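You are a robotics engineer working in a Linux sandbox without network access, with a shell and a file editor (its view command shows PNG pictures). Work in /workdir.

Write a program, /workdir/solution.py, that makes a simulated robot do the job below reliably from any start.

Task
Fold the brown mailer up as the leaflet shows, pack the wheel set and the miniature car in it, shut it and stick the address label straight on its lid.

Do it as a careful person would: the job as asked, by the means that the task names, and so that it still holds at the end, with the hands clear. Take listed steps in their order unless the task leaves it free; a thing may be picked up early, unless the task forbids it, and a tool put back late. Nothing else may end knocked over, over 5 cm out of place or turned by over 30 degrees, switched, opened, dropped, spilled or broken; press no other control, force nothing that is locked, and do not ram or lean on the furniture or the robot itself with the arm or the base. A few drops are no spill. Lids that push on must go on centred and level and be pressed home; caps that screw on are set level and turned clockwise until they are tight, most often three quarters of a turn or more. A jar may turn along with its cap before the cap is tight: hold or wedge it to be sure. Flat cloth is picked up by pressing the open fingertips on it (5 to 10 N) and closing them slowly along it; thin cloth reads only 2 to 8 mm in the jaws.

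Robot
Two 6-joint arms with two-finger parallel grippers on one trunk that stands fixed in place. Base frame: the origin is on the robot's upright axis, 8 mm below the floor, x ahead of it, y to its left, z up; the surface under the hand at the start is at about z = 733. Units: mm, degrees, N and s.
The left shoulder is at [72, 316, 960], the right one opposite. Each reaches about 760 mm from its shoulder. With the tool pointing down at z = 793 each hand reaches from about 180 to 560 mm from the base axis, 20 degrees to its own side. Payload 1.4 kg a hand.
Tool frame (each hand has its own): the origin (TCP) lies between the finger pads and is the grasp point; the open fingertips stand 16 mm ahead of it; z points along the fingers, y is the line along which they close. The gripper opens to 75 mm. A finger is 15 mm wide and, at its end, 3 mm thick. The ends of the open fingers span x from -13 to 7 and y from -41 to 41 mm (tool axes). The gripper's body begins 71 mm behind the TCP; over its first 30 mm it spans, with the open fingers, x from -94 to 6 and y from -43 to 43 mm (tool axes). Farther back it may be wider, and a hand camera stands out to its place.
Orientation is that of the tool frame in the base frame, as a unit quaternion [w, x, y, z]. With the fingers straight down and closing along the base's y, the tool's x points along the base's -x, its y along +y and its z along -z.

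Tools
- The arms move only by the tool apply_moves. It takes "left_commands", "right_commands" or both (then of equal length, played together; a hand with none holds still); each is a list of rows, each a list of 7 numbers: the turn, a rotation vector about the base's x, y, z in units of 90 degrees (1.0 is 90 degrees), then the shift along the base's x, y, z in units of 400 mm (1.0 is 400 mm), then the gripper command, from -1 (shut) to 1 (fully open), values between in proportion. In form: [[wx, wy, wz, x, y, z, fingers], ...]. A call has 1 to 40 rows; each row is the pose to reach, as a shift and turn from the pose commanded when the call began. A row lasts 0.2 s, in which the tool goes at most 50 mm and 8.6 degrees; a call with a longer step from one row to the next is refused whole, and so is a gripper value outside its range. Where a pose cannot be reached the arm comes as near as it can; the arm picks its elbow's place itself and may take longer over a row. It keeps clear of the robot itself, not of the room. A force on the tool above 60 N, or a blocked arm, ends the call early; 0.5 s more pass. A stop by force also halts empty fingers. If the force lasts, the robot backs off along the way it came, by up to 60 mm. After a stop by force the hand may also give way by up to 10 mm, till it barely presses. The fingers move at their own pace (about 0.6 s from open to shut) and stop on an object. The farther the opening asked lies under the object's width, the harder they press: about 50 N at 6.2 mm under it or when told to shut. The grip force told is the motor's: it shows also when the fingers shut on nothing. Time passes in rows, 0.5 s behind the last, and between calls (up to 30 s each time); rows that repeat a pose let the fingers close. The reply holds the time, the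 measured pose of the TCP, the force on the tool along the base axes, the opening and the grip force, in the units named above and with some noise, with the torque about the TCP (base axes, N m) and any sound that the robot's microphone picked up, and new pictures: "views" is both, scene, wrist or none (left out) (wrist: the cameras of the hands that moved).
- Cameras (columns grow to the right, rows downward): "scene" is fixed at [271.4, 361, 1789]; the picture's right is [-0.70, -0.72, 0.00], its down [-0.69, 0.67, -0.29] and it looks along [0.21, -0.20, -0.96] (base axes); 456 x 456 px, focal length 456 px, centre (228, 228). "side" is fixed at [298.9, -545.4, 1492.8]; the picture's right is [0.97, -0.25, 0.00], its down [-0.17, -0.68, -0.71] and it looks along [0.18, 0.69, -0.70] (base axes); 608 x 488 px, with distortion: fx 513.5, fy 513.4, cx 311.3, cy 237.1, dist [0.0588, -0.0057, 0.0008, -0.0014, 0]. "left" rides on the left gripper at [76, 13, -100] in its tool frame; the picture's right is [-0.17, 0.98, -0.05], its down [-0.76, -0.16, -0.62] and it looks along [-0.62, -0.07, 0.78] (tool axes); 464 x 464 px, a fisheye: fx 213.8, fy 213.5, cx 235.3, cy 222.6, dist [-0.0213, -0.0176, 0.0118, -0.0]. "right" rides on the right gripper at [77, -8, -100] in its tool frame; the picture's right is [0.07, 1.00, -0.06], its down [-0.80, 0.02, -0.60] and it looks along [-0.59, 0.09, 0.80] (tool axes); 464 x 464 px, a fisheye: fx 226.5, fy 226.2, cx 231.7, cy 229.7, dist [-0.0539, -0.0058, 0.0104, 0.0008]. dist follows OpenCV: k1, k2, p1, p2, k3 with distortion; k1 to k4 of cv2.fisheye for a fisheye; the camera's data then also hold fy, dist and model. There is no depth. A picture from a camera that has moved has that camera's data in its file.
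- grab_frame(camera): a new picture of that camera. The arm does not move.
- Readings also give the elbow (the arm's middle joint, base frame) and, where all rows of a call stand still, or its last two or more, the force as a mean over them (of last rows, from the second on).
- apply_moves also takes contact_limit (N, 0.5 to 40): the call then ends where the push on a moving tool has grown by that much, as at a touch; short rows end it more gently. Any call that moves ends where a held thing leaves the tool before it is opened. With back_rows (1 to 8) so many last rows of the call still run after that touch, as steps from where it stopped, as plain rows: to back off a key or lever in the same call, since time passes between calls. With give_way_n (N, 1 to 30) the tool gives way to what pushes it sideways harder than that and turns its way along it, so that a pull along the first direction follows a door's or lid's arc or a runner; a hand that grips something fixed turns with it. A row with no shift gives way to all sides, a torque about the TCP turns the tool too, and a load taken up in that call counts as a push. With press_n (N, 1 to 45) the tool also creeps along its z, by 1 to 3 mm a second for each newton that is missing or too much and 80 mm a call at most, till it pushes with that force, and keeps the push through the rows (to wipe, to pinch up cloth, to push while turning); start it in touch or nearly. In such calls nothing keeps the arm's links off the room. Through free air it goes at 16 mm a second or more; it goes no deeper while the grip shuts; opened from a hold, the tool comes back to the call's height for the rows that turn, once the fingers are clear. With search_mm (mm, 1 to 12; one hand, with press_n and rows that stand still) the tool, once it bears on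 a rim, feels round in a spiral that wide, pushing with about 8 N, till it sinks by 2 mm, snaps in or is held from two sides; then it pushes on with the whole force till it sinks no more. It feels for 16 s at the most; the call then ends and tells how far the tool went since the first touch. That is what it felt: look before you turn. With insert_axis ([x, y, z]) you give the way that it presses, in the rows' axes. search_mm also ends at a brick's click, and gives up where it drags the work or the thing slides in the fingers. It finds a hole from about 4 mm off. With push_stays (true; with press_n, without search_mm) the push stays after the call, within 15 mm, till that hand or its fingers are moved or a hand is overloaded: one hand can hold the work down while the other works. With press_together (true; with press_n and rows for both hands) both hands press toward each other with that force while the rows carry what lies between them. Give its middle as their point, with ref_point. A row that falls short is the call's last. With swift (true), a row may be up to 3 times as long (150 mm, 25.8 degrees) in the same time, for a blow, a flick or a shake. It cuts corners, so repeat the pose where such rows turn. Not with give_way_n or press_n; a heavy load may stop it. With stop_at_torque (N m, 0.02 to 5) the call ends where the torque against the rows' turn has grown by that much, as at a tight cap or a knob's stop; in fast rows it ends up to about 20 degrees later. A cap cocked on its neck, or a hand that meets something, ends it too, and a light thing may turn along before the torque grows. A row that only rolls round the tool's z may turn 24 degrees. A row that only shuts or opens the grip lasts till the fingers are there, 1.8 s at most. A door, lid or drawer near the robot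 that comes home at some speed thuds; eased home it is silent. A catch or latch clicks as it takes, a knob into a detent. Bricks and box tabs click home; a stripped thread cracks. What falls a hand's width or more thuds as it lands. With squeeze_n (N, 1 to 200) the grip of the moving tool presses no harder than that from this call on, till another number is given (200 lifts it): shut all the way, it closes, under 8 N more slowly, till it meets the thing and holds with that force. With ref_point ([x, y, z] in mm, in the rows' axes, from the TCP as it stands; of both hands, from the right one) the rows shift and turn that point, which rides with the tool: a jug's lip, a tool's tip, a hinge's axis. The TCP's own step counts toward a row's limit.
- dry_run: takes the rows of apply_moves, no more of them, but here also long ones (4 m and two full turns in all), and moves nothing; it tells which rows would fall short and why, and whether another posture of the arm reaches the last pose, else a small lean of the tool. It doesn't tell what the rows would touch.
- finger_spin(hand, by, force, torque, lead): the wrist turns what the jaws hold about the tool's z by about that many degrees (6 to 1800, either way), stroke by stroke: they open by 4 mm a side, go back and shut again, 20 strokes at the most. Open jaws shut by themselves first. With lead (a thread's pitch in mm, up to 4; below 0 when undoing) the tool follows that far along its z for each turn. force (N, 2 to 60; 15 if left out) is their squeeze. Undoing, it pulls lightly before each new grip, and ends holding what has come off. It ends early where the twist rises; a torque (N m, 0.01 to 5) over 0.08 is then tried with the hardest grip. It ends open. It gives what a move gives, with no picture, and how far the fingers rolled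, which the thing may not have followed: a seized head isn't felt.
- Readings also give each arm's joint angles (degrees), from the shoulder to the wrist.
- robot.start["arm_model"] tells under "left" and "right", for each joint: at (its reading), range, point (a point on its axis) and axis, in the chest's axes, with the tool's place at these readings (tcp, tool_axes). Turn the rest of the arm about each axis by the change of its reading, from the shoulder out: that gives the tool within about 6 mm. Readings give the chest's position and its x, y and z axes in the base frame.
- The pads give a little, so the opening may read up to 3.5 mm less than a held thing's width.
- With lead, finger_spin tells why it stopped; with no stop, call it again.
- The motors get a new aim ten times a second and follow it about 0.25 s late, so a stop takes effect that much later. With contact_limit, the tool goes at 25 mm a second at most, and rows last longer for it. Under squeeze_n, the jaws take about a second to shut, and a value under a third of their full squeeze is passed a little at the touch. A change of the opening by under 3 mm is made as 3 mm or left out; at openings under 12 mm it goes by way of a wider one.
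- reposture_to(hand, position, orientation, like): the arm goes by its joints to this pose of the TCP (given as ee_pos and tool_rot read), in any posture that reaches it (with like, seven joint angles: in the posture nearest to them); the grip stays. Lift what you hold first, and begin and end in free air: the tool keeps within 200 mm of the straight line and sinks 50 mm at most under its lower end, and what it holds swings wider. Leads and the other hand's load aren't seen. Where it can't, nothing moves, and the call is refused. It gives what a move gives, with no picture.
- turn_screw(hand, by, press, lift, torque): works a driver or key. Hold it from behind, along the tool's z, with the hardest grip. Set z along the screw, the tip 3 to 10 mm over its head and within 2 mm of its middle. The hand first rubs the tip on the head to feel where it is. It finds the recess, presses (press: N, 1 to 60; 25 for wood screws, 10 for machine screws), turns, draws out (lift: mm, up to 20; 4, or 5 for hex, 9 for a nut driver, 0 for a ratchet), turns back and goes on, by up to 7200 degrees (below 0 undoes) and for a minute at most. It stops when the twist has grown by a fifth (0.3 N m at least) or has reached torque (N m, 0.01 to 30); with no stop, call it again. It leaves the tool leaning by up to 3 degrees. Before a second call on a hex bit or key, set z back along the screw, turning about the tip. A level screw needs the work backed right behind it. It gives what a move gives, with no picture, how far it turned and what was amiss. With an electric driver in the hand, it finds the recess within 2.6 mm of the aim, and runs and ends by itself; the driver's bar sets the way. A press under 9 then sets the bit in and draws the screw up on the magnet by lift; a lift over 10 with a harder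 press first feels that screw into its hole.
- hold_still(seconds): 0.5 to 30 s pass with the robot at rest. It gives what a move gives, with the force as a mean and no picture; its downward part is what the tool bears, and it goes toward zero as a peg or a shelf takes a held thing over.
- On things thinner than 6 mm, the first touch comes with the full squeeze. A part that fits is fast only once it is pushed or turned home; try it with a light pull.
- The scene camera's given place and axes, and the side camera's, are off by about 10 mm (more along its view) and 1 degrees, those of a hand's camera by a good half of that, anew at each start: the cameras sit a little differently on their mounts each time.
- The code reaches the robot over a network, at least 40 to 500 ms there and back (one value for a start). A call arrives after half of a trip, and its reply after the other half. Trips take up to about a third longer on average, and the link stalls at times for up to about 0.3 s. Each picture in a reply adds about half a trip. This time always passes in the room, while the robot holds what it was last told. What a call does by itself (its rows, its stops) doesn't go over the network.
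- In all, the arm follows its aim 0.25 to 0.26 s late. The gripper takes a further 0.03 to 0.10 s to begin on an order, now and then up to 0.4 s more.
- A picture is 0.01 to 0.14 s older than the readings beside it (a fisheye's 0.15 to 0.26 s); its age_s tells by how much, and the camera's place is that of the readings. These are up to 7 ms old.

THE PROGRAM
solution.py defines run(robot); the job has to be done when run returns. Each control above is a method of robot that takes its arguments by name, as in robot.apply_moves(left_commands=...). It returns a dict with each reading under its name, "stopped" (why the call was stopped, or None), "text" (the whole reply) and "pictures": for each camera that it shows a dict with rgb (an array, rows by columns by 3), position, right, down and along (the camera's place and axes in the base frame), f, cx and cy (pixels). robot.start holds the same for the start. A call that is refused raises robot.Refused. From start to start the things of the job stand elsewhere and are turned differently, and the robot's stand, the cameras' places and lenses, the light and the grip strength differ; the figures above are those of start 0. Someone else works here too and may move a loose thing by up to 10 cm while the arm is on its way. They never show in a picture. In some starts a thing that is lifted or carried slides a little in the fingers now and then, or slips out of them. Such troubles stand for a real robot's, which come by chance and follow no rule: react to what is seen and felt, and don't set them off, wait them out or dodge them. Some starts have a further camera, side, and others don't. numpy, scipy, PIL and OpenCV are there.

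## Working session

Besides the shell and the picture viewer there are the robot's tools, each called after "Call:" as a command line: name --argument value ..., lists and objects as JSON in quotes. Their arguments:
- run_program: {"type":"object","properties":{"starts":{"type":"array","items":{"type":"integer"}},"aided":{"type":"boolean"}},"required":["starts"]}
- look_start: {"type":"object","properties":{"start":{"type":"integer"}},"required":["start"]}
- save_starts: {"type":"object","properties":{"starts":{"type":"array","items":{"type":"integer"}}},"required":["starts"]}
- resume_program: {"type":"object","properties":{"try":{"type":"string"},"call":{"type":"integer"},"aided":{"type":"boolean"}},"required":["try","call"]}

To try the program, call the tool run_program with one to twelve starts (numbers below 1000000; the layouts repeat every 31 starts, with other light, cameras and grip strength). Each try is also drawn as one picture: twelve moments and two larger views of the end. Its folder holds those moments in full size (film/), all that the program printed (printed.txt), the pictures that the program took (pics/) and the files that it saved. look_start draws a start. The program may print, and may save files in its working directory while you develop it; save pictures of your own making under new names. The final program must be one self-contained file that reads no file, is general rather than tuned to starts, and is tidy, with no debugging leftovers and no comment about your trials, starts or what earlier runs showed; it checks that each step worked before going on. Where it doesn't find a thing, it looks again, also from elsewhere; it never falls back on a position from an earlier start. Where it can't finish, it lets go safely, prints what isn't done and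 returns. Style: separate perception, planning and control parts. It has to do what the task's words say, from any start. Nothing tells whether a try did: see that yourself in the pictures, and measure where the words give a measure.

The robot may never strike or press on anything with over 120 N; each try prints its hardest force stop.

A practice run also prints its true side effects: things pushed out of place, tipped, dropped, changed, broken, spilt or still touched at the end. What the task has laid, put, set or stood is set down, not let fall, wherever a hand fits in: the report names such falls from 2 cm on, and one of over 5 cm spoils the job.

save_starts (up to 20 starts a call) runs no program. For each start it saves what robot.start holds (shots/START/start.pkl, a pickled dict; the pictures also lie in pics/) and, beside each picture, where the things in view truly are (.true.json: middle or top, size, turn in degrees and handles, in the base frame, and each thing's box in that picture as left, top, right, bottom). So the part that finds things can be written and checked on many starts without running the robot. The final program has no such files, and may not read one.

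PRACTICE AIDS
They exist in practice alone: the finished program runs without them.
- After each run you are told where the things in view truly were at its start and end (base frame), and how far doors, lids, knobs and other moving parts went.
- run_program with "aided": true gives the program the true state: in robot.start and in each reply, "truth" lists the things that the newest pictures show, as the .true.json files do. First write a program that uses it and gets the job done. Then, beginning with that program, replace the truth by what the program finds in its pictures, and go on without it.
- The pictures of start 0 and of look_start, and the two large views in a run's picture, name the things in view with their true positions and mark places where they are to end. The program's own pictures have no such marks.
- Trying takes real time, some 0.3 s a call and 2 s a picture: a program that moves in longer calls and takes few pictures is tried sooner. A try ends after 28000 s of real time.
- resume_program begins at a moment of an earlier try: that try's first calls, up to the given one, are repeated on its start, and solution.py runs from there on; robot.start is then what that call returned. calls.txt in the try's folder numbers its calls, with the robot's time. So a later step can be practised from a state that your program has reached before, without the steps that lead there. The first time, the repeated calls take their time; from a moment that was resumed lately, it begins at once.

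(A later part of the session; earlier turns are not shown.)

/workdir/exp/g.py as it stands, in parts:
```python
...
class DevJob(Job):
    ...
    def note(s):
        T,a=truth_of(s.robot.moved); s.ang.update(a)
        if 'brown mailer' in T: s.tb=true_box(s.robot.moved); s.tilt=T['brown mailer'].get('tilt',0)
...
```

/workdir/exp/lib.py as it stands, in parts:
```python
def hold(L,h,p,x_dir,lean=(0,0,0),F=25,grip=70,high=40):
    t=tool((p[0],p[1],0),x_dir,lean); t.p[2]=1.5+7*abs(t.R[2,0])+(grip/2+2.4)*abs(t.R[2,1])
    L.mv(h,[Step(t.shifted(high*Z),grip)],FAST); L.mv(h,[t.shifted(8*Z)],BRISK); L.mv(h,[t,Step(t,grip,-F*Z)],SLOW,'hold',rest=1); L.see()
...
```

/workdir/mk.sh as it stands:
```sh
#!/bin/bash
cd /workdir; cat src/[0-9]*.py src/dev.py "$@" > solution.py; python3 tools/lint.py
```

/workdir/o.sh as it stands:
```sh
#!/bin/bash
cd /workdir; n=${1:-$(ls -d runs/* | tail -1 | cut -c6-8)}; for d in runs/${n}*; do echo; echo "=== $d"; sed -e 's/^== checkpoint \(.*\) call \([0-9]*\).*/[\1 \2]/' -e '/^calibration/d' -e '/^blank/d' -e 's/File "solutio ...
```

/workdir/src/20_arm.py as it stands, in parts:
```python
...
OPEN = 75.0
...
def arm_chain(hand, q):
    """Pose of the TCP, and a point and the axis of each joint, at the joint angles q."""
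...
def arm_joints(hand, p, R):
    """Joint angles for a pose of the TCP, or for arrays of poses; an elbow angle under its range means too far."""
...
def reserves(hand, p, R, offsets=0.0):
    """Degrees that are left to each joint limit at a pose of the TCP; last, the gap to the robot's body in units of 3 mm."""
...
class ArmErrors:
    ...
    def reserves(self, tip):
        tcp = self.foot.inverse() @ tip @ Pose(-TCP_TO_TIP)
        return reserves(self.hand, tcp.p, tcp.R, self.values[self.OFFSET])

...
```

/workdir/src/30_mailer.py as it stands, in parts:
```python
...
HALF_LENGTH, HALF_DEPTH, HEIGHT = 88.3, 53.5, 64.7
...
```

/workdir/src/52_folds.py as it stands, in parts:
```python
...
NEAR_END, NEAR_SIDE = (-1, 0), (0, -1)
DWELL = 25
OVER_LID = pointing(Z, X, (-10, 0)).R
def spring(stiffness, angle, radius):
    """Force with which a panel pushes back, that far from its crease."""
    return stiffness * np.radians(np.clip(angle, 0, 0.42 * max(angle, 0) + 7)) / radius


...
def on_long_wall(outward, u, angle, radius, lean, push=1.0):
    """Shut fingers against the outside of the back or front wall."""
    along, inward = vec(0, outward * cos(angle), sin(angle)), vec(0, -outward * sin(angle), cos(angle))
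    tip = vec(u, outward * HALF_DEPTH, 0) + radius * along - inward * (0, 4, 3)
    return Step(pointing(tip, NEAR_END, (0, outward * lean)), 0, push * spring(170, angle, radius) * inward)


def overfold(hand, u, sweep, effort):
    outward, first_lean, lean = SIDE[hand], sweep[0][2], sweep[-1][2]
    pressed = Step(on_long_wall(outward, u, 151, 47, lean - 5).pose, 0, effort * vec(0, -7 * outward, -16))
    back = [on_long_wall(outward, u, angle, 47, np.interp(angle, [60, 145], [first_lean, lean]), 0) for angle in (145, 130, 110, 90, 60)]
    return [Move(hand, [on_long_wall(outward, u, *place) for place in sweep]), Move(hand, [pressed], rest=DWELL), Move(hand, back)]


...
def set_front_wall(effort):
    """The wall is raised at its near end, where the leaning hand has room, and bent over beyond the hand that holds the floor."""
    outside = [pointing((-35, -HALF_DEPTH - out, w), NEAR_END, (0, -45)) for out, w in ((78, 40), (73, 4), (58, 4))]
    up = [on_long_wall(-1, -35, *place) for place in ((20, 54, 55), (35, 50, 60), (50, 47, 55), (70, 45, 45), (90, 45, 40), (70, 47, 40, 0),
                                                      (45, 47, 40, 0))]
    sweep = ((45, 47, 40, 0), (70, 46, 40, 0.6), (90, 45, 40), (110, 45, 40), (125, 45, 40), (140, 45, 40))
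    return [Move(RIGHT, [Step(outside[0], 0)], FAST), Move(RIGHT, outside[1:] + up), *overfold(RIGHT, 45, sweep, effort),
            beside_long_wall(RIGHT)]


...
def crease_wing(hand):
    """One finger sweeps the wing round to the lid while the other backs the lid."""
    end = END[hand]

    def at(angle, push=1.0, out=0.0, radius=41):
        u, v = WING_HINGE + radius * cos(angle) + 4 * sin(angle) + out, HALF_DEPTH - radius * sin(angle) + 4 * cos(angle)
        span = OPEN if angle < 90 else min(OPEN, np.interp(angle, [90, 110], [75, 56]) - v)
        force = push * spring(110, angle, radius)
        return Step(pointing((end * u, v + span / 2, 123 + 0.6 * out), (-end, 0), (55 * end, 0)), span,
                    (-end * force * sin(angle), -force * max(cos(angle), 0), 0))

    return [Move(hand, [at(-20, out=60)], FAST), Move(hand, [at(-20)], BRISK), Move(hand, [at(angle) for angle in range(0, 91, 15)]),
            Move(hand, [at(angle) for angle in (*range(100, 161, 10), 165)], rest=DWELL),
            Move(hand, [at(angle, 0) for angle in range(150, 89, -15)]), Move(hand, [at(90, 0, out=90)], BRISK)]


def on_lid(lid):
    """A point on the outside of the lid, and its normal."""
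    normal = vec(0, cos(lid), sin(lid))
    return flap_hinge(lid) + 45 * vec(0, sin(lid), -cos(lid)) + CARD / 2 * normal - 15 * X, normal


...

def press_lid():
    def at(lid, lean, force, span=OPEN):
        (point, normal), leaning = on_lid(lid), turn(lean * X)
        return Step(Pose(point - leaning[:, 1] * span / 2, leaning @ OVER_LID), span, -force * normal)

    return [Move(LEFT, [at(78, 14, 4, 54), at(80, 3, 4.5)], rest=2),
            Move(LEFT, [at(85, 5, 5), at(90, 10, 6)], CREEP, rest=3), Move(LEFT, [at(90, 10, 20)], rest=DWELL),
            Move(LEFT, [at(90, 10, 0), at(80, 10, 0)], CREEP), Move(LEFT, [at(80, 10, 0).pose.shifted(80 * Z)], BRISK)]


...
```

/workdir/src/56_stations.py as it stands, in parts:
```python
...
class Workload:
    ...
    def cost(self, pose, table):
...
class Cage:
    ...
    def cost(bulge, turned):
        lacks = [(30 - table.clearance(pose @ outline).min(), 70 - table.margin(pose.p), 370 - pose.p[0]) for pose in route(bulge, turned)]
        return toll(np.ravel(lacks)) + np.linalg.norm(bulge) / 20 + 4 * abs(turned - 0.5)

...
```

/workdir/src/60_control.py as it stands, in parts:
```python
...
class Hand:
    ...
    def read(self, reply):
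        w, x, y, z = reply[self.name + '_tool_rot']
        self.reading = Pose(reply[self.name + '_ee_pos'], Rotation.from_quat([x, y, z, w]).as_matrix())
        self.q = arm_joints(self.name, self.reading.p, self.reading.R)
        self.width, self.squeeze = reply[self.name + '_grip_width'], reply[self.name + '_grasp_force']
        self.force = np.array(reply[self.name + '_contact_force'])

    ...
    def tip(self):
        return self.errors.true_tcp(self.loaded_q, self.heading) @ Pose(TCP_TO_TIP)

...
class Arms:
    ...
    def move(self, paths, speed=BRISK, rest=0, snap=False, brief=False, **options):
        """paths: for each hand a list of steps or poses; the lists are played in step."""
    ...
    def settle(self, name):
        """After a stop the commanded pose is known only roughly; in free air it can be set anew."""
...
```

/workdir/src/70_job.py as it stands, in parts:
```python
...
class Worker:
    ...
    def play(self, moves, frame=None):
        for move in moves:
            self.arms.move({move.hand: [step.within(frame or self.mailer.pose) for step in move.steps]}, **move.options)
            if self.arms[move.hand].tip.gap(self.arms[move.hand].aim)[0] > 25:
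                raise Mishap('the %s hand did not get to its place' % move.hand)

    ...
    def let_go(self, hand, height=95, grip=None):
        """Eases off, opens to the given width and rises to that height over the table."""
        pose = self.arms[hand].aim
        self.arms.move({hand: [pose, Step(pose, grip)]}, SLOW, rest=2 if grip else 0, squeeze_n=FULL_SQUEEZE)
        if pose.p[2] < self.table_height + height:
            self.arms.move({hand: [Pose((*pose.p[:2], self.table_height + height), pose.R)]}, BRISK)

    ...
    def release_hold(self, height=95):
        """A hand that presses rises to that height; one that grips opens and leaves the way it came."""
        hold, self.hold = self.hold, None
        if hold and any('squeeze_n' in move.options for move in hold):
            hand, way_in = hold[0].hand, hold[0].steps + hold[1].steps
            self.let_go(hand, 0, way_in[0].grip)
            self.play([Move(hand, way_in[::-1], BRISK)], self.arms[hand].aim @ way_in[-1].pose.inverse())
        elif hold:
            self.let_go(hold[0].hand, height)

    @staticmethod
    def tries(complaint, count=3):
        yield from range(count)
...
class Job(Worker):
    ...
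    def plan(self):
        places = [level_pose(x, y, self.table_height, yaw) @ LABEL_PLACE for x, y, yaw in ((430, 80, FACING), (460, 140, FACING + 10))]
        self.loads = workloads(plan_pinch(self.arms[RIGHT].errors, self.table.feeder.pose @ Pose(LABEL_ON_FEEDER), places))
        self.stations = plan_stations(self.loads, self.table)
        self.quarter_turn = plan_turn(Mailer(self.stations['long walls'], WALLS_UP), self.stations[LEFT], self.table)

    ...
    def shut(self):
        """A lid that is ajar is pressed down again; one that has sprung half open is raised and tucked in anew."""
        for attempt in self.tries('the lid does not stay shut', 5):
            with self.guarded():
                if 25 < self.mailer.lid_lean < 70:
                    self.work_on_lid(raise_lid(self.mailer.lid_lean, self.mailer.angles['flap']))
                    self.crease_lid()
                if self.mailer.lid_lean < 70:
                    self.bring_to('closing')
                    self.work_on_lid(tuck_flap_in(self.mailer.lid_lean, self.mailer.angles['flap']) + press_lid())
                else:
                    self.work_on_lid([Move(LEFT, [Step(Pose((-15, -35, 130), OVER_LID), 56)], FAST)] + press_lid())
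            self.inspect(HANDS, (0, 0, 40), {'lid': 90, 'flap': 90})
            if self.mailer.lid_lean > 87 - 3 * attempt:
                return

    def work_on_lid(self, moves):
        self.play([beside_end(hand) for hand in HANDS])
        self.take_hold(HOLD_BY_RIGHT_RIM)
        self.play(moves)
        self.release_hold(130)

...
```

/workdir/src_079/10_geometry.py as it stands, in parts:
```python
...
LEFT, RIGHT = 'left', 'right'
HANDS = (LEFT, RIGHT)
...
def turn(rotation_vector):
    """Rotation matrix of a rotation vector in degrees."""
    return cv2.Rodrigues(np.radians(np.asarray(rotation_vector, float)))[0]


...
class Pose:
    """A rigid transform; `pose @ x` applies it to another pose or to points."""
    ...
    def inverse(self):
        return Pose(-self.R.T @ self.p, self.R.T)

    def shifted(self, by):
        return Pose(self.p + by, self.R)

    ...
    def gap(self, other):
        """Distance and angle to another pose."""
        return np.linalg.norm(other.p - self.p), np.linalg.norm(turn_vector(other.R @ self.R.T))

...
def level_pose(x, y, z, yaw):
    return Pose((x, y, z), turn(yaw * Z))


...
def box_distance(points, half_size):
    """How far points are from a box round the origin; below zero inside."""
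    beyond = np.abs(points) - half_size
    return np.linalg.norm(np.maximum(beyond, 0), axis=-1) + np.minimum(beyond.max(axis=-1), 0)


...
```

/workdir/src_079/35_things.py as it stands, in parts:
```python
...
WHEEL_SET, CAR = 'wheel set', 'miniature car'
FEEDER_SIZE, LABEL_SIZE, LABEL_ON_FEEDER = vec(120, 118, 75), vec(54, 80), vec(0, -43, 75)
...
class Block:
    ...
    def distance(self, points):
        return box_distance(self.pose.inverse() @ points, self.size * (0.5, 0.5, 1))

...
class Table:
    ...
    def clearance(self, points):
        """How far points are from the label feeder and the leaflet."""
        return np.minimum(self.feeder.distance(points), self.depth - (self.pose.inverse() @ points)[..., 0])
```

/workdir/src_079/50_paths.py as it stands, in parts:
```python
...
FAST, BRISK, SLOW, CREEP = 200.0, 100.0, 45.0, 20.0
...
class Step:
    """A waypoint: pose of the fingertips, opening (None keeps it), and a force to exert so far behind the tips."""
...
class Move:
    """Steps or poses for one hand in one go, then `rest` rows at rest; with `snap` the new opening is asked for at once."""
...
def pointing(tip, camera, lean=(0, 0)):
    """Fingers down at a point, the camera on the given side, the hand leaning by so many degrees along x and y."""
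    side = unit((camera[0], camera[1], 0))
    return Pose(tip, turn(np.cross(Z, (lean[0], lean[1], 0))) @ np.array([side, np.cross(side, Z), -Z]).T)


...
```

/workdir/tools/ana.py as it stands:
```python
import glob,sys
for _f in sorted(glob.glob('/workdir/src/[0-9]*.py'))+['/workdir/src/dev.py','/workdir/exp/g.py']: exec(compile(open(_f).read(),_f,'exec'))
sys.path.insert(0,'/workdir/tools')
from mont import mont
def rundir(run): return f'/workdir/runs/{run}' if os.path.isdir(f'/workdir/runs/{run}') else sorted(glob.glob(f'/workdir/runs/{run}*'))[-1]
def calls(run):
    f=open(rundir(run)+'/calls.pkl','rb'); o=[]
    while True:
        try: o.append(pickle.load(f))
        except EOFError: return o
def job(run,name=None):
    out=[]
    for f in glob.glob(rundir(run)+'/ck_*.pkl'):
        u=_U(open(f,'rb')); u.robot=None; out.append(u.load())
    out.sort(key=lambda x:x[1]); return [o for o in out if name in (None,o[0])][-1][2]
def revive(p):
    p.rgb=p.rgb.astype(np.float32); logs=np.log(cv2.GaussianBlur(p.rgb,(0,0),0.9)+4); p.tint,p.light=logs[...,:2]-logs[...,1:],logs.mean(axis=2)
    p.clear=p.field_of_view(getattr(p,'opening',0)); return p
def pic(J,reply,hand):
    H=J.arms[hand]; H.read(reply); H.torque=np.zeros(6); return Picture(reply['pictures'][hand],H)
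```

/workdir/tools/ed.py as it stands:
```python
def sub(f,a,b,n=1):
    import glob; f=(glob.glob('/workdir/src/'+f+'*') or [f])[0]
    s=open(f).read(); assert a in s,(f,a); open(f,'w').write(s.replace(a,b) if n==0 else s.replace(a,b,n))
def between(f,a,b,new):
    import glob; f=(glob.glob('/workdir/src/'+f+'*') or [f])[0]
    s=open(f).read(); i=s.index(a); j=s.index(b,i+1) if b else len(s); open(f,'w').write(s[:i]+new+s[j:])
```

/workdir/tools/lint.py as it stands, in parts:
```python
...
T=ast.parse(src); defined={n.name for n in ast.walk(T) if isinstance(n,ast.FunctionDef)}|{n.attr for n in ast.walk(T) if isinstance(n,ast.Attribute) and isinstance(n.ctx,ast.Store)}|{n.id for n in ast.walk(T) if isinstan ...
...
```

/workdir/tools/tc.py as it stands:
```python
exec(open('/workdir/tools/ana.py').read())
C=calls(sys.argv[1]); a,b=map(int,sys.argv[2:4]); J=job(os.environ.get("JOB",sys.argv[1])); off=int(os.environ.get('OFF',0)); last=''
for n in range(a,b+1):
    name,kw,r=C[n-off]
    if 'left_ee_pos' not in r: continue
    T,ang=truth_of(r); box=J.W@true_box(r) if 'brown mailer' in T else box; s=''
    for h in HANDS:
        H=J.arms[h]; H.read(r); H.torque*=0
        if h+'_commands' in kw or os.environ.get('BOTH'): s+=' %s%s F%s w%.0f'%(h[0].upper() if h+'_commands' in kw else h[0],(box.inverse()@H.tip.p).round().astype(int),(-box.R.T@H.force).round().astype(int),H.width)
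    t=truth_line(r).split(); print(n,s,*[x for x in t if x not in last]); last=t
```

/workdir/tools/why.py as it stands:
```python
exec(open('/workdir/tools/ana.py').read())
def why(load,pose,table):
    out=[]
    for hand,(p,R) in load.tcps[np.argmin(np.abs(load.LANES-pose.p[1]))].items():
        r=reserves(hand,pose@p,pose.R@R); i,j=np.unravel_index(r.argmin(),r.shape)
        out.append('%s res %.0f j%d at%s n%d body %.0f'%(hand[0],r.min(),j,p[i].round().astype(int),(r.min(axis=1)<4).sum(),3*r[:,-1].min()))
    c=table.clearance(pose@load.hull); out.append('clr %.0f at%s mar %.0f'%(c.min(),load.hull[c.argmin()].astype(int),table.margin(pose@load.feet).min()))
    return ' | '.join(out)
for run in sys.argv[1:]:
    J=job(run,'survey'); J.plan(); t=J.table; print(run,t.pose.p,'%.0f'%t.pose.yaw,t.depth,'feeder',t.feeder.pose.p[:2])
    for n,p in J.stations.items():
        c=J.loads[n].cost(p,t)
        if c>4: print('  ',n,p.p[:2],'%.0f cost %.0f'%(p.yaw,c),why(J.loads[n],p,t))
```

View /tmp/m.png

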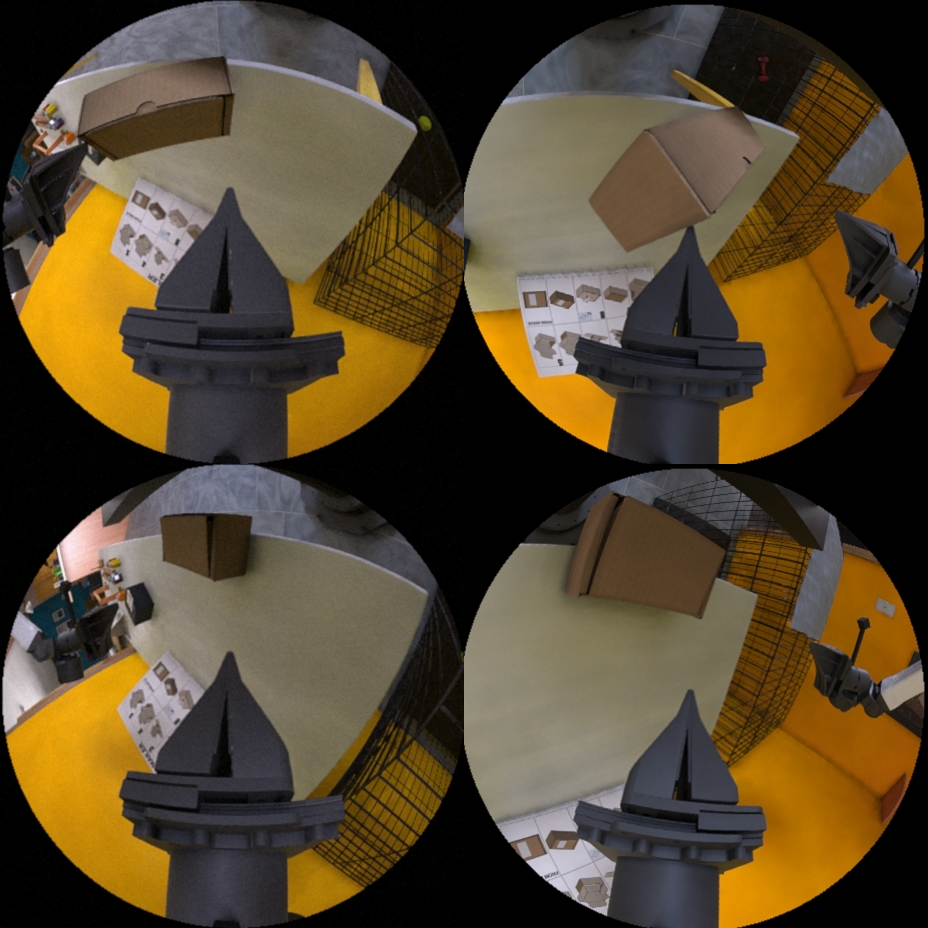

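```bash
cd /workdir; for a in "63 417 418" "73 373 374" "77 402 403" "79 385 386" "81 395 396"; do set -- $a; python3 tools/tc.py 090_start$1 $2 $3 | cut -c1-45 | tr '\n' ' '; echo; done; BOTH=1 python3 tools/tc.py 090_start77 326 336 | cut -c1-160;  python3 tools/tc.py 090_start77 347 350 | cut -c1-160; python3 tools/tc.py 090_start77 363 367 | cut -c1-160; python3 tools/tc.py 090_start82 329 333 | cut -c1-160; python3 tools/tc.py 090_start81 356 360 | cut -c1-160
```

```text
417  R[ 83 -28  73] F[ 0 -1 -2] w0 box [401,  418  R[ 88 -30  58] F[ -2   1 -21] w0 
373  R[ 82 -26  75] F[ 0  1 -2] w0 box [410,  374  R[ 85 -27  63] F[ -1   1 -20] w0 lT=89 
402  R[ 82 -27  74] F[ 0  0 -1] w0 box [417,  403  R[ 85 -29  60] F[ -1   0 -21] w0 
385  R[ 81 -29  74] F[-1 -1 -2] w0 box [419,  386  R[ 83 -32  61] F[  0   0 -19] w0 lT=88 r 
395  R[ 83 -28  72] F[-1  1 -1] w0 box [409,  396  R[ 85 -27  63] F[ -4   2 -23] w0 lT=90 r 
326  l[-229  -41  151] F[ 1 -1  0] w0 R[228 -42 151] F[0 0 0] w0 box [429, 102, 728] -79 t0 lfe=90 lO=90 lT=89 lI=90 lW=1 rfe=90 rO=90 rT=90 rI=89 rW=-1
327  l[-229  -41  151] F[ 0 -1  0] w0 R[ 49 -64  85] F[-3  3  0] w40 B=91 F=90 flap=65 rbe=90
328  l[-229  -41  151] F[ 0 -1  0] w0 R[ 44 -56  36] F[0 1 1] w40 lfe=90 lI=90
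329  l[-228  -37  151] F[ 0 -1  1] w0 R[ 46 -53  36] F[-1  3  0] w3 [426, F=91
330  l[-228  -35  151] F[0 0 0] w0 R[ 46 -54  34] F[  0   1 -10] w3 -78
331  L[-170  110  161] F[ 0  2 -1] w75 r[ 46 -54  34] F[ 1  2 -9] w2 lW=1
332  L[-109  110  122] F[1 3 0] w75 r[ 46 -54  34] F[  1   1 -10] w2 lbe=90
333  L[-82  71 130] F[ 6 -8  1] w62 r[ 46 -54  34] F[ -1   2 -12] w2 [422, -76 lid=10 lT=89 lW=12
334  L[-34  61 128] F[ 0 -1 -2] w17 r[ 46 -54  34] F[ -1   2 -11] w3 [420, 100, lid=9 flap=64 lW=11
335  L[-63  76 130] F[-1 -3 -1] w62 r[ 47 -53  34] F[ -1   4 -12] w3 [411, 107, -72 lid=10 flap=63 lbe=90 lW=8
336  L[-158   63  180] F[0 2 0] w62 r[ 47 -53  34] F[  0   2 -10] w2 [416, -75 B=91 lfe=90 lW=5 rW=-1
347  L[-171  110  161] F[-1  1 -1] w75 box [420, 106, 728] -76 t0 B=90 F=91 lfe=90 lW=5 rbe=90 rfe=90 rO=90 rT=90 rI=89 rW=-1
348  L[-109  108  121] F[ 1 -2  0] w75 lbe=90 lT=89
349  L[-89  67 128] F[ 7 -5 -1] w62 [417, 102, -75 B=91 lid=9 lW=31
350  L[-44  60 126] F[ 2  0 -1] w16 [416, 97, lid=8 flap=64 lW=15
363  L[-171  112  161] F[ 0 -1  0] w75 box [411, 107, 728] -74 t0 B=91 F=91 lfe=90 lW=13 rbe=90 rfe=90 rO=90 rT=90 rI=89 rW=-1
364  L[-109  109  124] F[ 1 -1  0] w75 lT=89
365  L[-78  43 124] F[ 2 -2  2] w62 106, lid=1 flap=62 lbe=90 lW=94
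366  L[-51  45 124] F[3 0 0] w17 [417, 100, -76 lW=156
367  L[-88  39 124] F[-1  2 -1] w63 [416, -75 lO=90 lW=91
329  L[-173  112  162] F[-1  6  0] w75 box [436, 7, 736] -89 t0 B=90 F=91 lfe=90 rbe=90 rfe=90 rO=90 rT=90 rI=89 rW=-1
330  L[-112  108  122] F[ 0 -2  0] w75 lbe=90 lT=90
331  L[-90  66 128] F[ 6 -4  1] w62 [435, -88 B=91 lid=10 lW=29
332  L[-35  60 128] F[ 1  0 -2] w16 [432, 6, -87 lid=9 flap=66 lW=13
333  L[-64  74 131] F[-3 -1  1] w62 [424, 13, -83 lid=10 flap=65 lbe=90 lW=12
356  L[-172  110  159] F[-1  6  1] w75 box [424, -12, 732] -91 t0 B=91 F=91 lfe=90 lW=-1 rbe=90 rfe=90 rO=90 rT=90 rI=89 rW=-1
357  L[-112  108  123] F[ 2 -6  2] w75 lbe=90 lT=90
358  L[-77  41 121] F[ 2 -1  0] w63 lid=2 lO=90 lW=93
359  L[-38  48 123] F[ 1  1 -1] w16 flap=67 lW=162
360  L[-80  43 122] F[0 1 0] w62 lO=90 lW=94
```

```bash
cd /workdir && cat > exp/w.py <<'EOF'

LAST='crease_lid'
_cw=crease_wing
_play=DevJob.play
def play(s,moves,frame=None):
    for m in moves:
        if len(m.steps)==7 and abs(m.steps[0].pose.p[2]-123)<1:
            for st in m.steps:
                Job.play(s,[Move(m.hand,[st])]); H=s.arms[m.hand]; B=s.mailer.pose; s.note()
                print(' #%d'%s.robot.n,st.pose.p.round(),(B.inverse()@H.tip.p).round(),(-B.R.T@H.force).round(),*['%s=%.0f'%(k,s.ang[k]) for k in ('lid','lW','rW')])
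        else: _play(s,[m],frame)
DevJob.play=play
EOF
./mk.sh exp/g.py exp/w.py
```

```text
(no output)
```

Call:
resume_program --try "090_start77" --call 303 --aided true

```text
start 77: the program ran to its end; ended at 1039 s after 109 calls; force stops 0; side effects: none; picture: runs/091_start77/film.png
truly, at the start (base frame, mm): brown mailer middle [425.0, 127.0, 728.0], turned -52.0 degrees; wheel set middle [589.0, 448.0, 735.0], turned -33.0 degrees; brown mailer inside top [428.0, 130.0, 730.0], turned -52.0 degrees; miniature car middle [353.0, 408.0, 737.0], turned 24.0 degrees; address label middle [516.0, -210.0, 802.0], turned -79.0 degrees; brown mailer front wall middle [358.0, 75.0, 728.0], turned to 0.0 degrees (shut 90.0, open 0.0); brown mailer right front ear middle [426.0, -10.0, 728.0], turned to -0.0 degrees (shut 90.0, open 0.0); brown mailer left front ear middle [292.0, 160.0, 728.0], turned to -0.0 degrees (shut 90.0, open 0.0); brown mailer left inner wall middle [307.0, 275.0, 728.0], turned to 0.0 degrees (shut 90.0, open 0.0); brown mailer left wall top middle [329.0, 249.0, 728.0], turned to 0.0 degrees (shut 90.0, open 0.0); brown mailer left outer wall middle [350.0, 221.0, 728.0], turned to -0.0 degrees (shut 90.0, open 0.0); brown mailer left back ear middle [423.0, 264.0, 728.0], turned to 0.0 degrees (shut 90.0, open 0.0); brown mailer right outer wall middle [499.0, 33.0, 728.0], turned to -0.0 degrees (shut 90.0, open 0.0); brown mailer right wall top middle [521.0, 6.0, 728.0], turned to 0.0 degrees (shut 90.0, open 0.0); brown mailer right inner wall middle [542.0, -21.0, 728.0], turned to 0.0 degrees (shut 90.0, open 0.0); brown mailer left lid wing middle [495.0, 310.0, 728.0], turned to 0.0 degrees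 (shut 90.0, open 0.0)
truly, at the end (base frame, mm): brown mailer middle [420.0, 98.0, 728.0], turned -76.0 degrees; wheel set middle [423.0, 77.0, 738.0], turned 14.0 degrees; brown mailer inside top [424.0, 99.0, 730.0], turned -76.0 degrees; miniature car middle [410.0, 133.0, 740.0], turned 14.0 degrees; address label middle [516.0, -210.0, 802.0], turned -79.0 degrees; brown mailer left lid wing middle [431.0, 179.0, 843.0], turned to 94.1 degrees (shut 90.0, open 0.0); brown mailer right lid wing middle [469.0, 33.0, 843.0], turned to 93.6 degrees (shut 90.0, open 0.0); brown mailer tuck flap middle [449.0, 106.0, 909.0], turned to 60.7 degrees (shut 90.0, open 0.0); brown mailer right wall top middle [441.0, 16.0, 791.0], turned to 90.1 degrees (shut 90.0, open 0.0); brown mailer left wall top middle [399.0, 181.0, 791.0], turned to 89.1 degrees (shut 90.0, open 0.0); brown mailer lid middle [472.0, 112.0, 843.0], turned to -0.4 degrees (shut 90.0, open 0.0); brown mailer right outer wall middle [442.0, 13.0, 760.0], turned to 89.6 degrees (shut 90.0, open 0.0); brown mailer left back ear middle [428.0, 188.0, 758.0], turned to 89.6 degrees (shut 90.0, open 0.0); brown mailer right front ear middle [412.0, 9.0, 758.0], turned to 89.5 degrees (shut 90.0, open 0.0); brown mailer left outer wall middle [398.0, 184.0, 760.0], turned to 89.6 degrees (shut 90.0, open 0.0); brown mailer right inner wall middle [440.0, 19.0, 760.0], turned to 89.3 degrees (shut 90.0, open 0.0)
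truly, parts that move: brown mailer front wall turns from 90 (shut) to 0 (open) degrees: 0 at the start, 0 to 146.3 on the way, 90.9 at the end; brown mailer right front ear turns from 90 (shut) to 0 (open) degrees: -0 at the start, -27.3 to 159.4 on the way, 89.5 at the end; brown mailer left front ear turns from 90 (shut) to 0 (open) degrees: -0 at the start, -27.3 to 171.9 on the way, 89.7 at the end; brown mailer left inner wall turns from 90 (shut) to 0 (open) degrees: 0 at the start, -0.3 to 134.6 on the way, 90.2 at the end; brown mailer left wall top turns from 90 (shut) to 0 (open) degrees: 0 at the start, 0 to 91.7 on the way, 89.1 at the end; brown mailer left outer wall turns from 90 (shut) to 0 (open) degrees: -0 at the start, -0.1 to 90.8 on the way, 89.6 at the end; brown mailer left back ear turns from 90 (shut) to 0 (open) degrees: 0 at the start, -53.6 to 171.2 on the way, 89.6 at the end; brown mailer right outer wall turns from 90 (shut) to 0 (open) degrees: -0 at the start, -0 to 90.5 on the way, 89.6 at the end
```

```bash
cd /workdir && ./o.sh
```

```text
=== runs/091_start77
resumed pack 090_start77 0.50
 #316 l[-35 85 149] e[4 -3 10] F[0 3 -2] w2 lW=-5 B=85 lid=-20 flap=111 moved[2 8 -2] t0
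 #333 [-118. 95. 123.] [-116. 95. 122.] [0. -2. 1.] lid=-0 lW=1 rW=-1
 #334 [-118. 84. 123.] [-116. 85. 122.] [1. -3. 1.] lid=-0 lW=7 rW=-1
 #335 [-115. 74. 123.] [-114. 78. 123.] [1. -3. 0.] lid=-0 lW=9 rW=-1
 #336 [-109. 65. 123.] [-112. 71. 123.] [1. -1. -1.] lid=-0 lW=13 rW=-1
 #337 [-101. 57. 123.] [-107. 69. 125.] [2. -5. -1.] lid=10 lW=14 rW=-1
 #338 [-91. 52. 123.] [-100. 68. 127.] [4. -4. 0.] lid=10 lW=18 rW=-1
 #339 [-81. 44. 123.] [-88. 64. 129.] [5. -5. -0.] lid=9 lW=12 rW=-1
 #341 l[-81 44 123] e[3 10 8] F[-1 0 0] w62 lW=8 moved[-8 -7 4] t0
 #342 l[-171 44 177] e[0 1 2] F[-1 2 0] w63 lW=5 lid=0 moved[2 4 -3] t0
 #355 [-118. 95. 123.] [-116. 96. 119.] [-1. -2. 1.] lid=0 lW=5 rW=-1
 #356 [-118. 84. 123.] [-116. 84. 120.] [-1. -3. 0.] lid=0 lW=9 rW=-1
 #357 [-115. 74. 123.] [-115. 76. 121.] [2. -3. 1.] lid=0 lW=12 rW=-1
 #358 [-109. 65. 123.] [-111. 70. 123.] [3. -5. 0.] lid=0 lW=16 rW=-1
 #359 [-101. 57. 123.] [-106. 68. 124.] [3. -3. 0.] lid=10 lW=21 rW=-1
 #360 [-91. 52. 123.] [-97. 63. 124.] [4. -2. -1.] lid=10 lW=43 rW=-1
 #361 [-81. 44. 123.] [-88. 58. 125.] [6. -5. 2.] lid=9 lW=58 rW=-1
 #362 l[-38 48 123] e[-6 13 0] F[2 0 -1] w17 lW=26 moved[19 3 -3] t0
 #363 l[-81 44 123] e[-2 11 3] F[-1 -2 0] w62 moved[-18 -14 7] t0
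 #377 [-118. 95. 123.] [-117. 95. 121.] [0. -1. -0.] lid=1 lW=26 rW=-1
 #378 [-118. 84. 123.] [-117. 83. 121.] [-1. -1. 1.] lid=1 lW=26 rW=-1
 #379 [-115. 74. 123.] [-114. 73. 122.] [1. -1. 1.] lid=1 lW=30 rW=-1
 #380 [-109. 65. 123.] [-108. 64. 122.] [1. -3. 1.] lid=2 lW=44 rW=-1
 #381 [-101. 57. 123.] [-101. 59. 124.] [2. -1. 0.] lid=5 lW=54 rW=-1
 #382 [-91. 52. 123.] [-92. 54. 125.] [4. -1. 1.] lid=6 lW=72 rW=-1
 #383 [-81. 44. 123.] [-80. 43. 124.] [3. -3. 2.] lid=1 lW=94 rW=-1
 #399 [118. 95. 123.] [115. 96. 122.] [-1. -4. 0.] lid=-1 lW=94 rW=3
 #400 [118. 84. 123.] [116. 84. 120.] [0. -6. -1.] lid=-1 lW=94 rW=9
 #401 [115. 74. 123.] [115. 77. 120.] [-2. -6. 0.] lid=-1 lW=94 rW=15
 #402 [109. 65. 123.] [113. 70. 119.] [0. 2. 1.] lid=-1 lW=94 rW=25
 #403 [101. 57. 123.] [104. 59. 118.] [-2. -6. 1.] lid=-1 lW=94 rW=49
 #404 [91. 52. 123.] [93. 53. 120.] [-3. -4. 1.] lid=4 lW=94 rW=70
 #405 [81. 44. 123.] [82. 43. 120.] [-3. -5. 1.] lid=2 lW=94 rW=88
[crease_lid 412]
```

```bash
cd /workdir && BOTH=1 python3 tools/tc.py 090_start77 240 246 | cut -c1-160; cat > /tmp/t4.py <<'EOF'
exec(open('/workdir/tools/ana.py').read())
for run,n in (('090_start77',244),('090_start81',254)):
    C=calls(run); print([l for l in C[n][2]['text'].split('\n') if 'leant' in l])
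    for k in (n-1,n):
      r=C[k][2]
      for h in HANDS:
        w,x,y,z=r[h+'_tool_rot']; R=Rotation.from_quat([x,y,z,w]).as_matrix(); q=arm_joints(h,np.array(r[h+'_ee_pos']),R); print(k,h,q.round(),arm_chain(h,q)[1][2:5].round().tolist(),3*reserves(h,np.array(r[h+'_ee_pos']),R)[-1].round())
EOF
python3 /tmp/t4.py; grep -l "leant" runs/*/out.txt | wc -l; grep -H "leant" runs/0[789]*/out.txt | cut -c6-100; grep -i -h "lean" runs/090_start77/printed.txt | head
```

```text
240  l[-85  -8  33] F[  1   0 -13] w9 R[92 18 80] F[ 1 -2  2] w0 box [409, 127, 728] -89 t0 F=91 lbe=90 lfe=90 lO=90 lT=90 lI=90 rbe=100 rfe=-11 rW=-1
241  l[-85  -7  33] F[  0   1 -14] w9 R[ 121 -114   76] F[-1  0 -2] w0 B=88 lid=-1
242  l[-85  -8  33] F[  1   1 -14] w9 R[107 -98  17] F[-1  2 -2] w0 rT=-2
243  l[-85  -7  33] F[  0   2 -12] w9 R[ 95 -22  13] F[-2  3 -1] w0 rbe=100 rfe=84 rI=14
244  l[-85  -8  33] F[  1   0 -13] w9 R[ 54 -38  17] F[-1 -3  0] w0 F=90 rfe=159
245  l[-85  -8  33] F[  1  -1 -15] w9 R[ 93 -17  14] F[ 1 -2  1] w0 rfe=93 rI=14
246  l[-85  -8  33] F[  2   1 -15] w9 R[ 94 -17  80] F[-1  1 -1] w0 rW=-1
['the right forearm leant on something, up to 5 N']
243 left [ 17.  23. 131.   2.  97.  16.] [[177.0, 265.0, 1204.0], [333.0, 218.0, 1011.0], [362.0, 209.0, 944.0]] 87.0
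243 right [ 38.  41. 108.  13.  83. 114.] [[214.0, -181.0, 1158.0], [354.0, -73.0, 978.0], [371.0, -60.0, 908.0]] 165.0
244 left [ 17.  23. 131.   2.  97.  16.] [[177.0, 265.0, 1204.0], [333.0, 218.0, 1011.0], [362.0, 210.0, 944.0]] 87.0
244 right [ 39.  52.  86.  36.  73. 114.] [[235.0, -156.0, 1124.0], [397.0, -23.0, 983.0], [403.0, -18.0, 909.0]] 171.0
['the right forearm leant on something, up to 5 N']
253 left [ 29.  30. 118.  10.  98.  27.] [[192.0, 227.0, 1189.0], [352.0, 138.0, 1015.0], [376.0, 125.0, 947.0]] 99.0
253 right [ 26.  38. 115.  16.  82. 103.] [[224.0, -221.0, 1168.0], [372.0, -150.0, 976.0], [383.0, -145.0, 904.0]] 171.0
254 left [ 29.  30. 118.  10.  98.  27.] [[192.0, 227.0, 1189.0], [352.0, 138.0, 1015.0], [376.0, 125.0, 947.0]] 99.0
254 right [ 29.  46.  98.  37.  76. 106.] [[246.0, -199.0, 1142.0], [414.0, -106.0, 979.0], [413.0, -107.0, 905.0]] 177.0
8
077_start21/out.txt:#574 the right forearm leant on something, up to 11 N
081_start47/out.txt:#946 the right forearm leant on something, up to 48 N; hardest press of bas
081_start47/out.txt:#950 right hand out of reach (row 1: meet the robot's body; short by 30.0 m
081_start47/out.txt:#951 the right forearm leant on something, up to 47 N; hardest press of bas
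081_start47/out.txt:#957 the right forearm leant on something, up to 4 N; hardest press of base
089_start72/out.txt:#122 the left forearm leant on something, up to 5 N
090_start77/out.txt:#244 the right forearm leant on something, up to 5 N
090_start81/out.txt:#254 the right forearm leant on something, up to 5 N
```

```bash
cd /workdir && cat > /tmp/e.py <<'EOF'
exec(open('/workdir/tools/ed.py').read())
sub('52_','''    """One finger sweeps the wing round to the lid while the other backs the lid."""''','''    """One finger sweeps the wing round to the lid, at first well ahead since the box gives way; then the other backs the lid."""''')
sub('52_','force = push * spring(110, angle, radius)','force = push * (spring(110, angle, radius) + np.interp(angle, [0, 15, 60, 105], [0, 5, 5, 0]))')
sub('52_','''def press_lid():
    def at(lid, lean, force, span=OPEN):
        (point, normal), leaning = on_lid(lid), turn(lean * X)
        return Step(Pose(point - leaning[:, 1] * span / 2, leaning @ OVER_LID), span, -force * normal)

    return [Move(LEFT, [at(78, 14, 4, 54), at(80, 3, 4.5)], rest=2),
            Move(LEFT, [at(85, 5, 5), at(90, 10, 6)], CREEP, rest=3), Move(LEFT, [at(90, 10, 20)], rest=DWELL),
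            Move(LEFT, [at(90, 10, 0), at(80, 10, 0)], CREEP), Move(LEFT, [at(80, 10, 0).pose.shifted(80 * Z)], BRISK)]
''','''def over_lid(lid, lean, force, span=OPEN):
    (point, normal), leaning = on_lid(lid), turn(lean * X)
    return Step(Pose(point - leaning[:, 1] * span / 2, leaning @ OVER_LID), span, -force * normal)


def press_lid():
    return [Move(LEFT, [over_lid(78, 14, 4, 54), over_lid(80, 3, 4.5)], rest=2),
            Move(LEFT, [over_lid(85, 5, 5), over_lid(90, 10, 6)], CREEP, rest=3), Move(LEFT, [over_lid(90, 10, 20)], rest=10)]


def leave_lid():
    return [Move(LEFT, [over_lid(90, 10, 0), over_lid(80, 10, 0)], CREEP), Move(LEFT, [over_lid(80, 10, 0).pose.shifted(80 * Z)], BRISK)]
''')
sub('70_','''                    self.work_on_lid([Move(LEFT, [Step(Pose((-15, -35, 130), OVER_LID), 56)], FAST)] + press_lid())
''','''                    self.work_on_lid([Move(LEFT, [Step(Pose((-15, -35, 130), OVER_LID), 56)], FAST)] + press_lid())
                self.play(leave_lid())
''')
sub('70_','''            if self.arms[move.hand].tip.gap(self.arms[move.hand].aim)[0] > 25:''','''            if self.arms[move.hand].tip.gap(self.arms[move.hand].aim)[0] > (40 if move.steps[-1].push.any() else 25):''')
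sub('70_','''        elif hold:
            self.let_go(hold[0].hand, height)
''','''        elif hold:
            self.let_go(hold[0].hand, height)
        if hold and height > 90:
            self.arms.settle(hold[0].hand)
''')
sub('35_','''        """How far points are from the label feeder and the leaflet."""
        return np.minimum(self.feeder.distance(points), self.depth - (self.pose.inverse() @ points)[..., 0])''','''        """How far points are from the feeder and the leaflet; the label, which comes off at a touch, counts as larger than it is."""
        label = box_distance(self.feeder.pose.inverse() @ points - LABEL_ON_FEEDER, (*LABEL_SIZE / 2, 0)) - 8
        return np.min([label, self.feeder.distance(points), self.depth - (self.pose.inverse() @ points)[..., 0]], axis=0)''')
EOF
python3 /tmp/e.py; ./mk.sh exp/g.py; python3 tools/why.py 090_start63 090_start77; cat > tools/jump.py <<'EOF'
exec(open('/workdir/tools/ana.py').read())
for run in sys.argv[1:]:
  for d in sorted(glob.glob(f'/workdir/runs/{run}*')):
    if not os.path.exists(d+'/calls.pkl'): continue
    C=calls(os.path.basename(d)); last={}; out=[]; near={}
    for n,(name,kw,r) in enumerate(C):
        if 'left_ee_pos' not in r: continue
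        for k in last: near[k]=min(near.get(k,999),*[np.linalg.norm((np.array(r[h+'_ee_pos'])-last[k][1][:3])*((.4,.4,1) if k=='brown mailer' else 1)) for h in HANDS])
        for t in r.get('truth',[]):
            k=t['name']
            if k not in ('brown mailer','label feeder',WHEEL_SET,CAR): continue
            v=np.r_[t['centre'],t.get('yaw',0)]
            if k in last and np.abs(v-last[k][1])[:2].max()>12 and near[k]>100 and (k=='brown mailer' or 'brown mailer' not in last or np.linalg.norm(v[:2]-last['brown mailer'][1][:2])>70): out.append('%s #%d-%d t%.0f %s near%.0f'%(k[:5],last[k][0],n,r['t'],(v-last[k][1]).round().astype(int),near[k]))
            last[k]=(n,v); near[k]=min(np.linalg.norm((np.array(r[h+'_ee_pos'])-v[:3])*((.4,.4,1) if k=='brown mailer' else 1)) for h in HANDS)
    if out: print(os.path.basename(d),out[:4])
EOF
python3 tools/jump.py 07 08 09
```

```text
090_start63 [ 46.8 527.2 733.2] 14 484.0 feeder [ 558.8 -124.4]
   long walls [400. 100.] 10 cost 31 l res 2 j13 at[-141   81  -59] n1 body 7 | r res 6 j13 at[-137 -155  -48] n0 body 19 | clr -5 at[  90 -200   70] mar 166
   right [380. -80.] -90 cost 15 l res 13 j13 at[-115  -49    4] n0 body 40 | r res -2 j13 at[ 154 -178  -65] n25 body -5 | clr 19 at[120 110  50] mar 111
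090_start77 [187.3 620.7 727.3] 13 484.0 feeder [ 552.9 -205.5]
   right [390. 120.] -90 cost 12 l res 14 j13 at[-94 -58  20] n0 body 43 | r res -8 j11 at[ 115 -107   29] n47 body 21 | clr 14 at[290 120  90] mar 20
   packing [420. 100.] -80 cost 7 l res -4 j3 at[-48  -1 174] n5 body 43 | r res 4 j11 at[ 52  48 132] n0 body 127 | clr 26 at[260  30 100] mar 56
074_start0 ['wheel #48-49 t133 [17 13  0 15] near247']
074_start7 ['brown #366-367 t918 [18 35  0 -4] near111', 'brown #382-383 t951 [18 31  0 -3] near109', 'brown #390-391 t974 [-104   13    0    1] near118', 'brown #398-399 t994 [ 8 22  0 -2] near112']
075_start16 ['brown #166-167 t455 [-42  57   0 -18] near149', 'brown #179-180 t487 [-27  47   0 -20] near137', 'brown #198-199 t532 [-93  31 -36 -12] near757']
077_start16 ['brown #366-367 t976 [-4 51  0 -3] near110', 'brown #381-382 t1010 [-17 -91   0   3] near112', 'brown #414-415 t1094 [ -3 -46   0   0] near110', 'brown #429-430 t1148 [ -2 -16   0  -1] near107']
077_start21 ['brown #424-425 t1051 [-4 45  0 -4] near109', 'brown #439-440 t1083 [  0 -42   0  -1] near109', 'brown #472-473 t1160 [  0 -28   0  -1] near111', 'brown #490-491 t1202 [-17 -57   0   1] near111']
080_start47 ['brown #127-128 t1039 [121  12 -10   5] near134', 'brown #129-130 t1042 [-86 -15   8   0] near164', 'brown #130-131 t1044 [17  1 -9 -1] near168', 'brown #131-132 t1046 [-99  80   2  -6] near183']
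081_start47 ['brown #14-15 t977 [-25  -6   0   3] near121', 'brown #21-22 t989 [-199  366   94  -57] near147', 'brown #24-25 t995 [ 179 -298  -35  -19] near172', 'brown #25-26 t997 [  7  41 -14  -5] near138']
083_start47 ['brown #122-123 t1246 [ 52 -19   0   9] near172']
086_start67 ['wheel #37-38 t112 [-35  62   0  -9] near146', 'wheel #38-39 t117 [-60  55   0 -56] near193']
089_start73 ['minia #37-38 t133 [ 3 59  0 22] near243']
090_start63 ['label #166-435 t1195 [ 25   2   0 -13] near106']
090_start73 ['minia #37-38 t133 [-8 54  0  1] near236']
090_start82 ['wheel #36-37 t108 [-59  47   0 -47] near180', 'wheel #45-46 t138 [-10  33   0 -43] near202', 'brown #395-396 t1033 [-50 -65  57  -9] near108', 'brown #396-397 t1035 [ -7 -14 -92  -6] near115']
```

```bash
cd /workdir && cat > /tmp/e.py <<'EOF'
exec(open('/workdir/tools/ed.py').read())
between('52_','''    outside = [pointing((-35, -HALF_DEPTH - out, w)''','''    return [Move(RIGHT, [Step(outside[0], 0)], FAST)''','''    outside = [pointing((-60, -HALF_DEPTH - out, w), NEAR_END, (0, -45)) for out, w in ((78, 40), (73, 4), (58, 4))]
    up = [on_long_wall(-1, -60, *place) for place in ((20, 54, 55), (35, 50, 60), (50, 47, 55), (70, 45, 45), (90, 45, 40), (80, 45, 40, 0))]
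    sweep = ((80, 45, 40, 0), (90, 45, 40), (110, 45, 40), (125, 45, 40), (140, 45, 40))
''')
sub('52_','for angle in (145, 130, 110, 90, 60)]','for angle in (145, 130, 110, 90, sweep[0][0] - 5)]')
EOF
python3 /tmp/e.py; ./mk.sh exp/g.py; cat > /tmp/t5.py <<'EOF'
import sys; a=sys.argv[1:]; sys.argv=sys.argv[:1]
exec(open('/workdir/tools/why.py').read())
J=job(a[0],'survey'); J.plan(); t=J.table; L=J.loads[a[1]]
R=sorted((L.cost(p,t),x,y,s,p) for x,y,s in product(range(380,511,10),range(-120,221,20),range(-20,31,10)) for p in [level_pose(x,y,t.pose.p[2],L.usual.yaw+s)])
for c,x,y,s,p in R[:7]: print('%.0f'%c,x,y,s,why(L,p,t))
EOF
python3 /tmp/t5.py 090_start63 'long walls'
```

```text
18 390 100 10 l res -1 j13 at[-141   81  -59] n1 body -3 | r res 3 j13 at[-137 -155  -48] n2 body 9 | clr 7 at[  30 -250   70] mar 156
24 390 160 10 l res -0 j13 at[-144   57  -40] n1 body -1 | r res -33 j12 at[-52 -63  38] n9 body -0 | clr 17 at[220  50   0] mar 157
24 400 100 10 l res 2 j13 at[-141   81  -59] n1 body 7 | r res 6 j13 at[-137 -155  -48] n0 body 19 | clr -2 at[  30 -250   70] mar 166
24 390 120 10 l res -0 j13 at[-144   57  -40] n1 body -1 | r res -16 j12 at[-52 -63  38] n2 body -0 | clr 5 at[  30 -250   70] mar 161
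26 410 100 10 l res 6 j13 at[-141   81  -59] n0 body 17 | r res 5 j9 at[-52 -63  38] n0 body 29 | clr -3 at[  30 -250   70] mar 176
26 380 120 10 l res -4 j13 at[-144   57  -40] n1 body -11 | r res -11 j12 at[-52 -63  38] n3 body -10 | clr 14 at[  30 -250   70] mar 151
27 410 120 0 l res 1 j9 at[-30 222 271] n2 body 21 | r res -32 j12 at[-52 -63  38] n4 body 7 | clr 5 at[220  50   0] mar 174
```

```bash
cd /workdir && sed -i 's/pointing((-60, -HALF_DEPTH - out/pointing((-70, -HALF_DEPTH - out/; s/on_long_wall(-1, -60, \*place)/on_long_wall(-1, -70, *place)/' src/52_folds.py && ./mk.sh exp/g.py && python3 /tmp/t5.py 090_start63 'long walls' | head -3; python3 tools/plan.py 13 15 26 7 18 23 0 4
```

```text
12 400 100 10 l res 2 j13 at[-141   81  -59] n1 body 7 | r res 6 j13 at[-137 -155  -48] n0 body 19 | clr 7 at[  20 -250   70] mar 166
16 390 100 10 l res -1 j13 at[-141   81  -59] n1 body -3 | r res 3 j13 at[-137 -155  -48] n2 body 9 | clr 9 at[  90 -180   80] mar 156
16 390 120 10 l res -0 j13 at[-144   57  -40] n1 body -1 | r res -16 j12 at[-52 -63  38] n2 body -0 | clr 15 at[  20 -250   70] mar 161
13 (1, 0, 32) 12 0 16 8 5 | [(17, 210), (5, 210)] room 25 res 7 mar 14 clr 4 5s
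15 (1, 0, 32) 3 0 14 7 3 | [(11, 210)] room 57 res 8 mar 5 clr 42 5s
26 (1, 0, 32) 2 0 4 2 3 | [(12, 53), (13, 210), (6, 210)] room 33 res 3 mar 21 clr -4 4s
7 (1, 0, 32) 1 0 0 0 2 | [(14, 210)] room 17 res 9 mar 18 clr 42 4s
18 (1, 0, 32) 1 0 1 2 3 | [(17, 210)] room 53 res 10 mar 0 clr 44 4s
23 (1, 10, 40) 1 0 5 3 2 | [(16, 53)] room 25 res -2 mar 34 clr 47 5s
0 (1, 0, 32) 3 0 14 6 3 | [(18, 53), (3, 210)] room 23 res 6 mar 28 clr 27 5s
4 (1, 0, 32) 1 1 0 0 2 | [(13, 53)] room -1 res 10 mar 67 clr 48 5s
```

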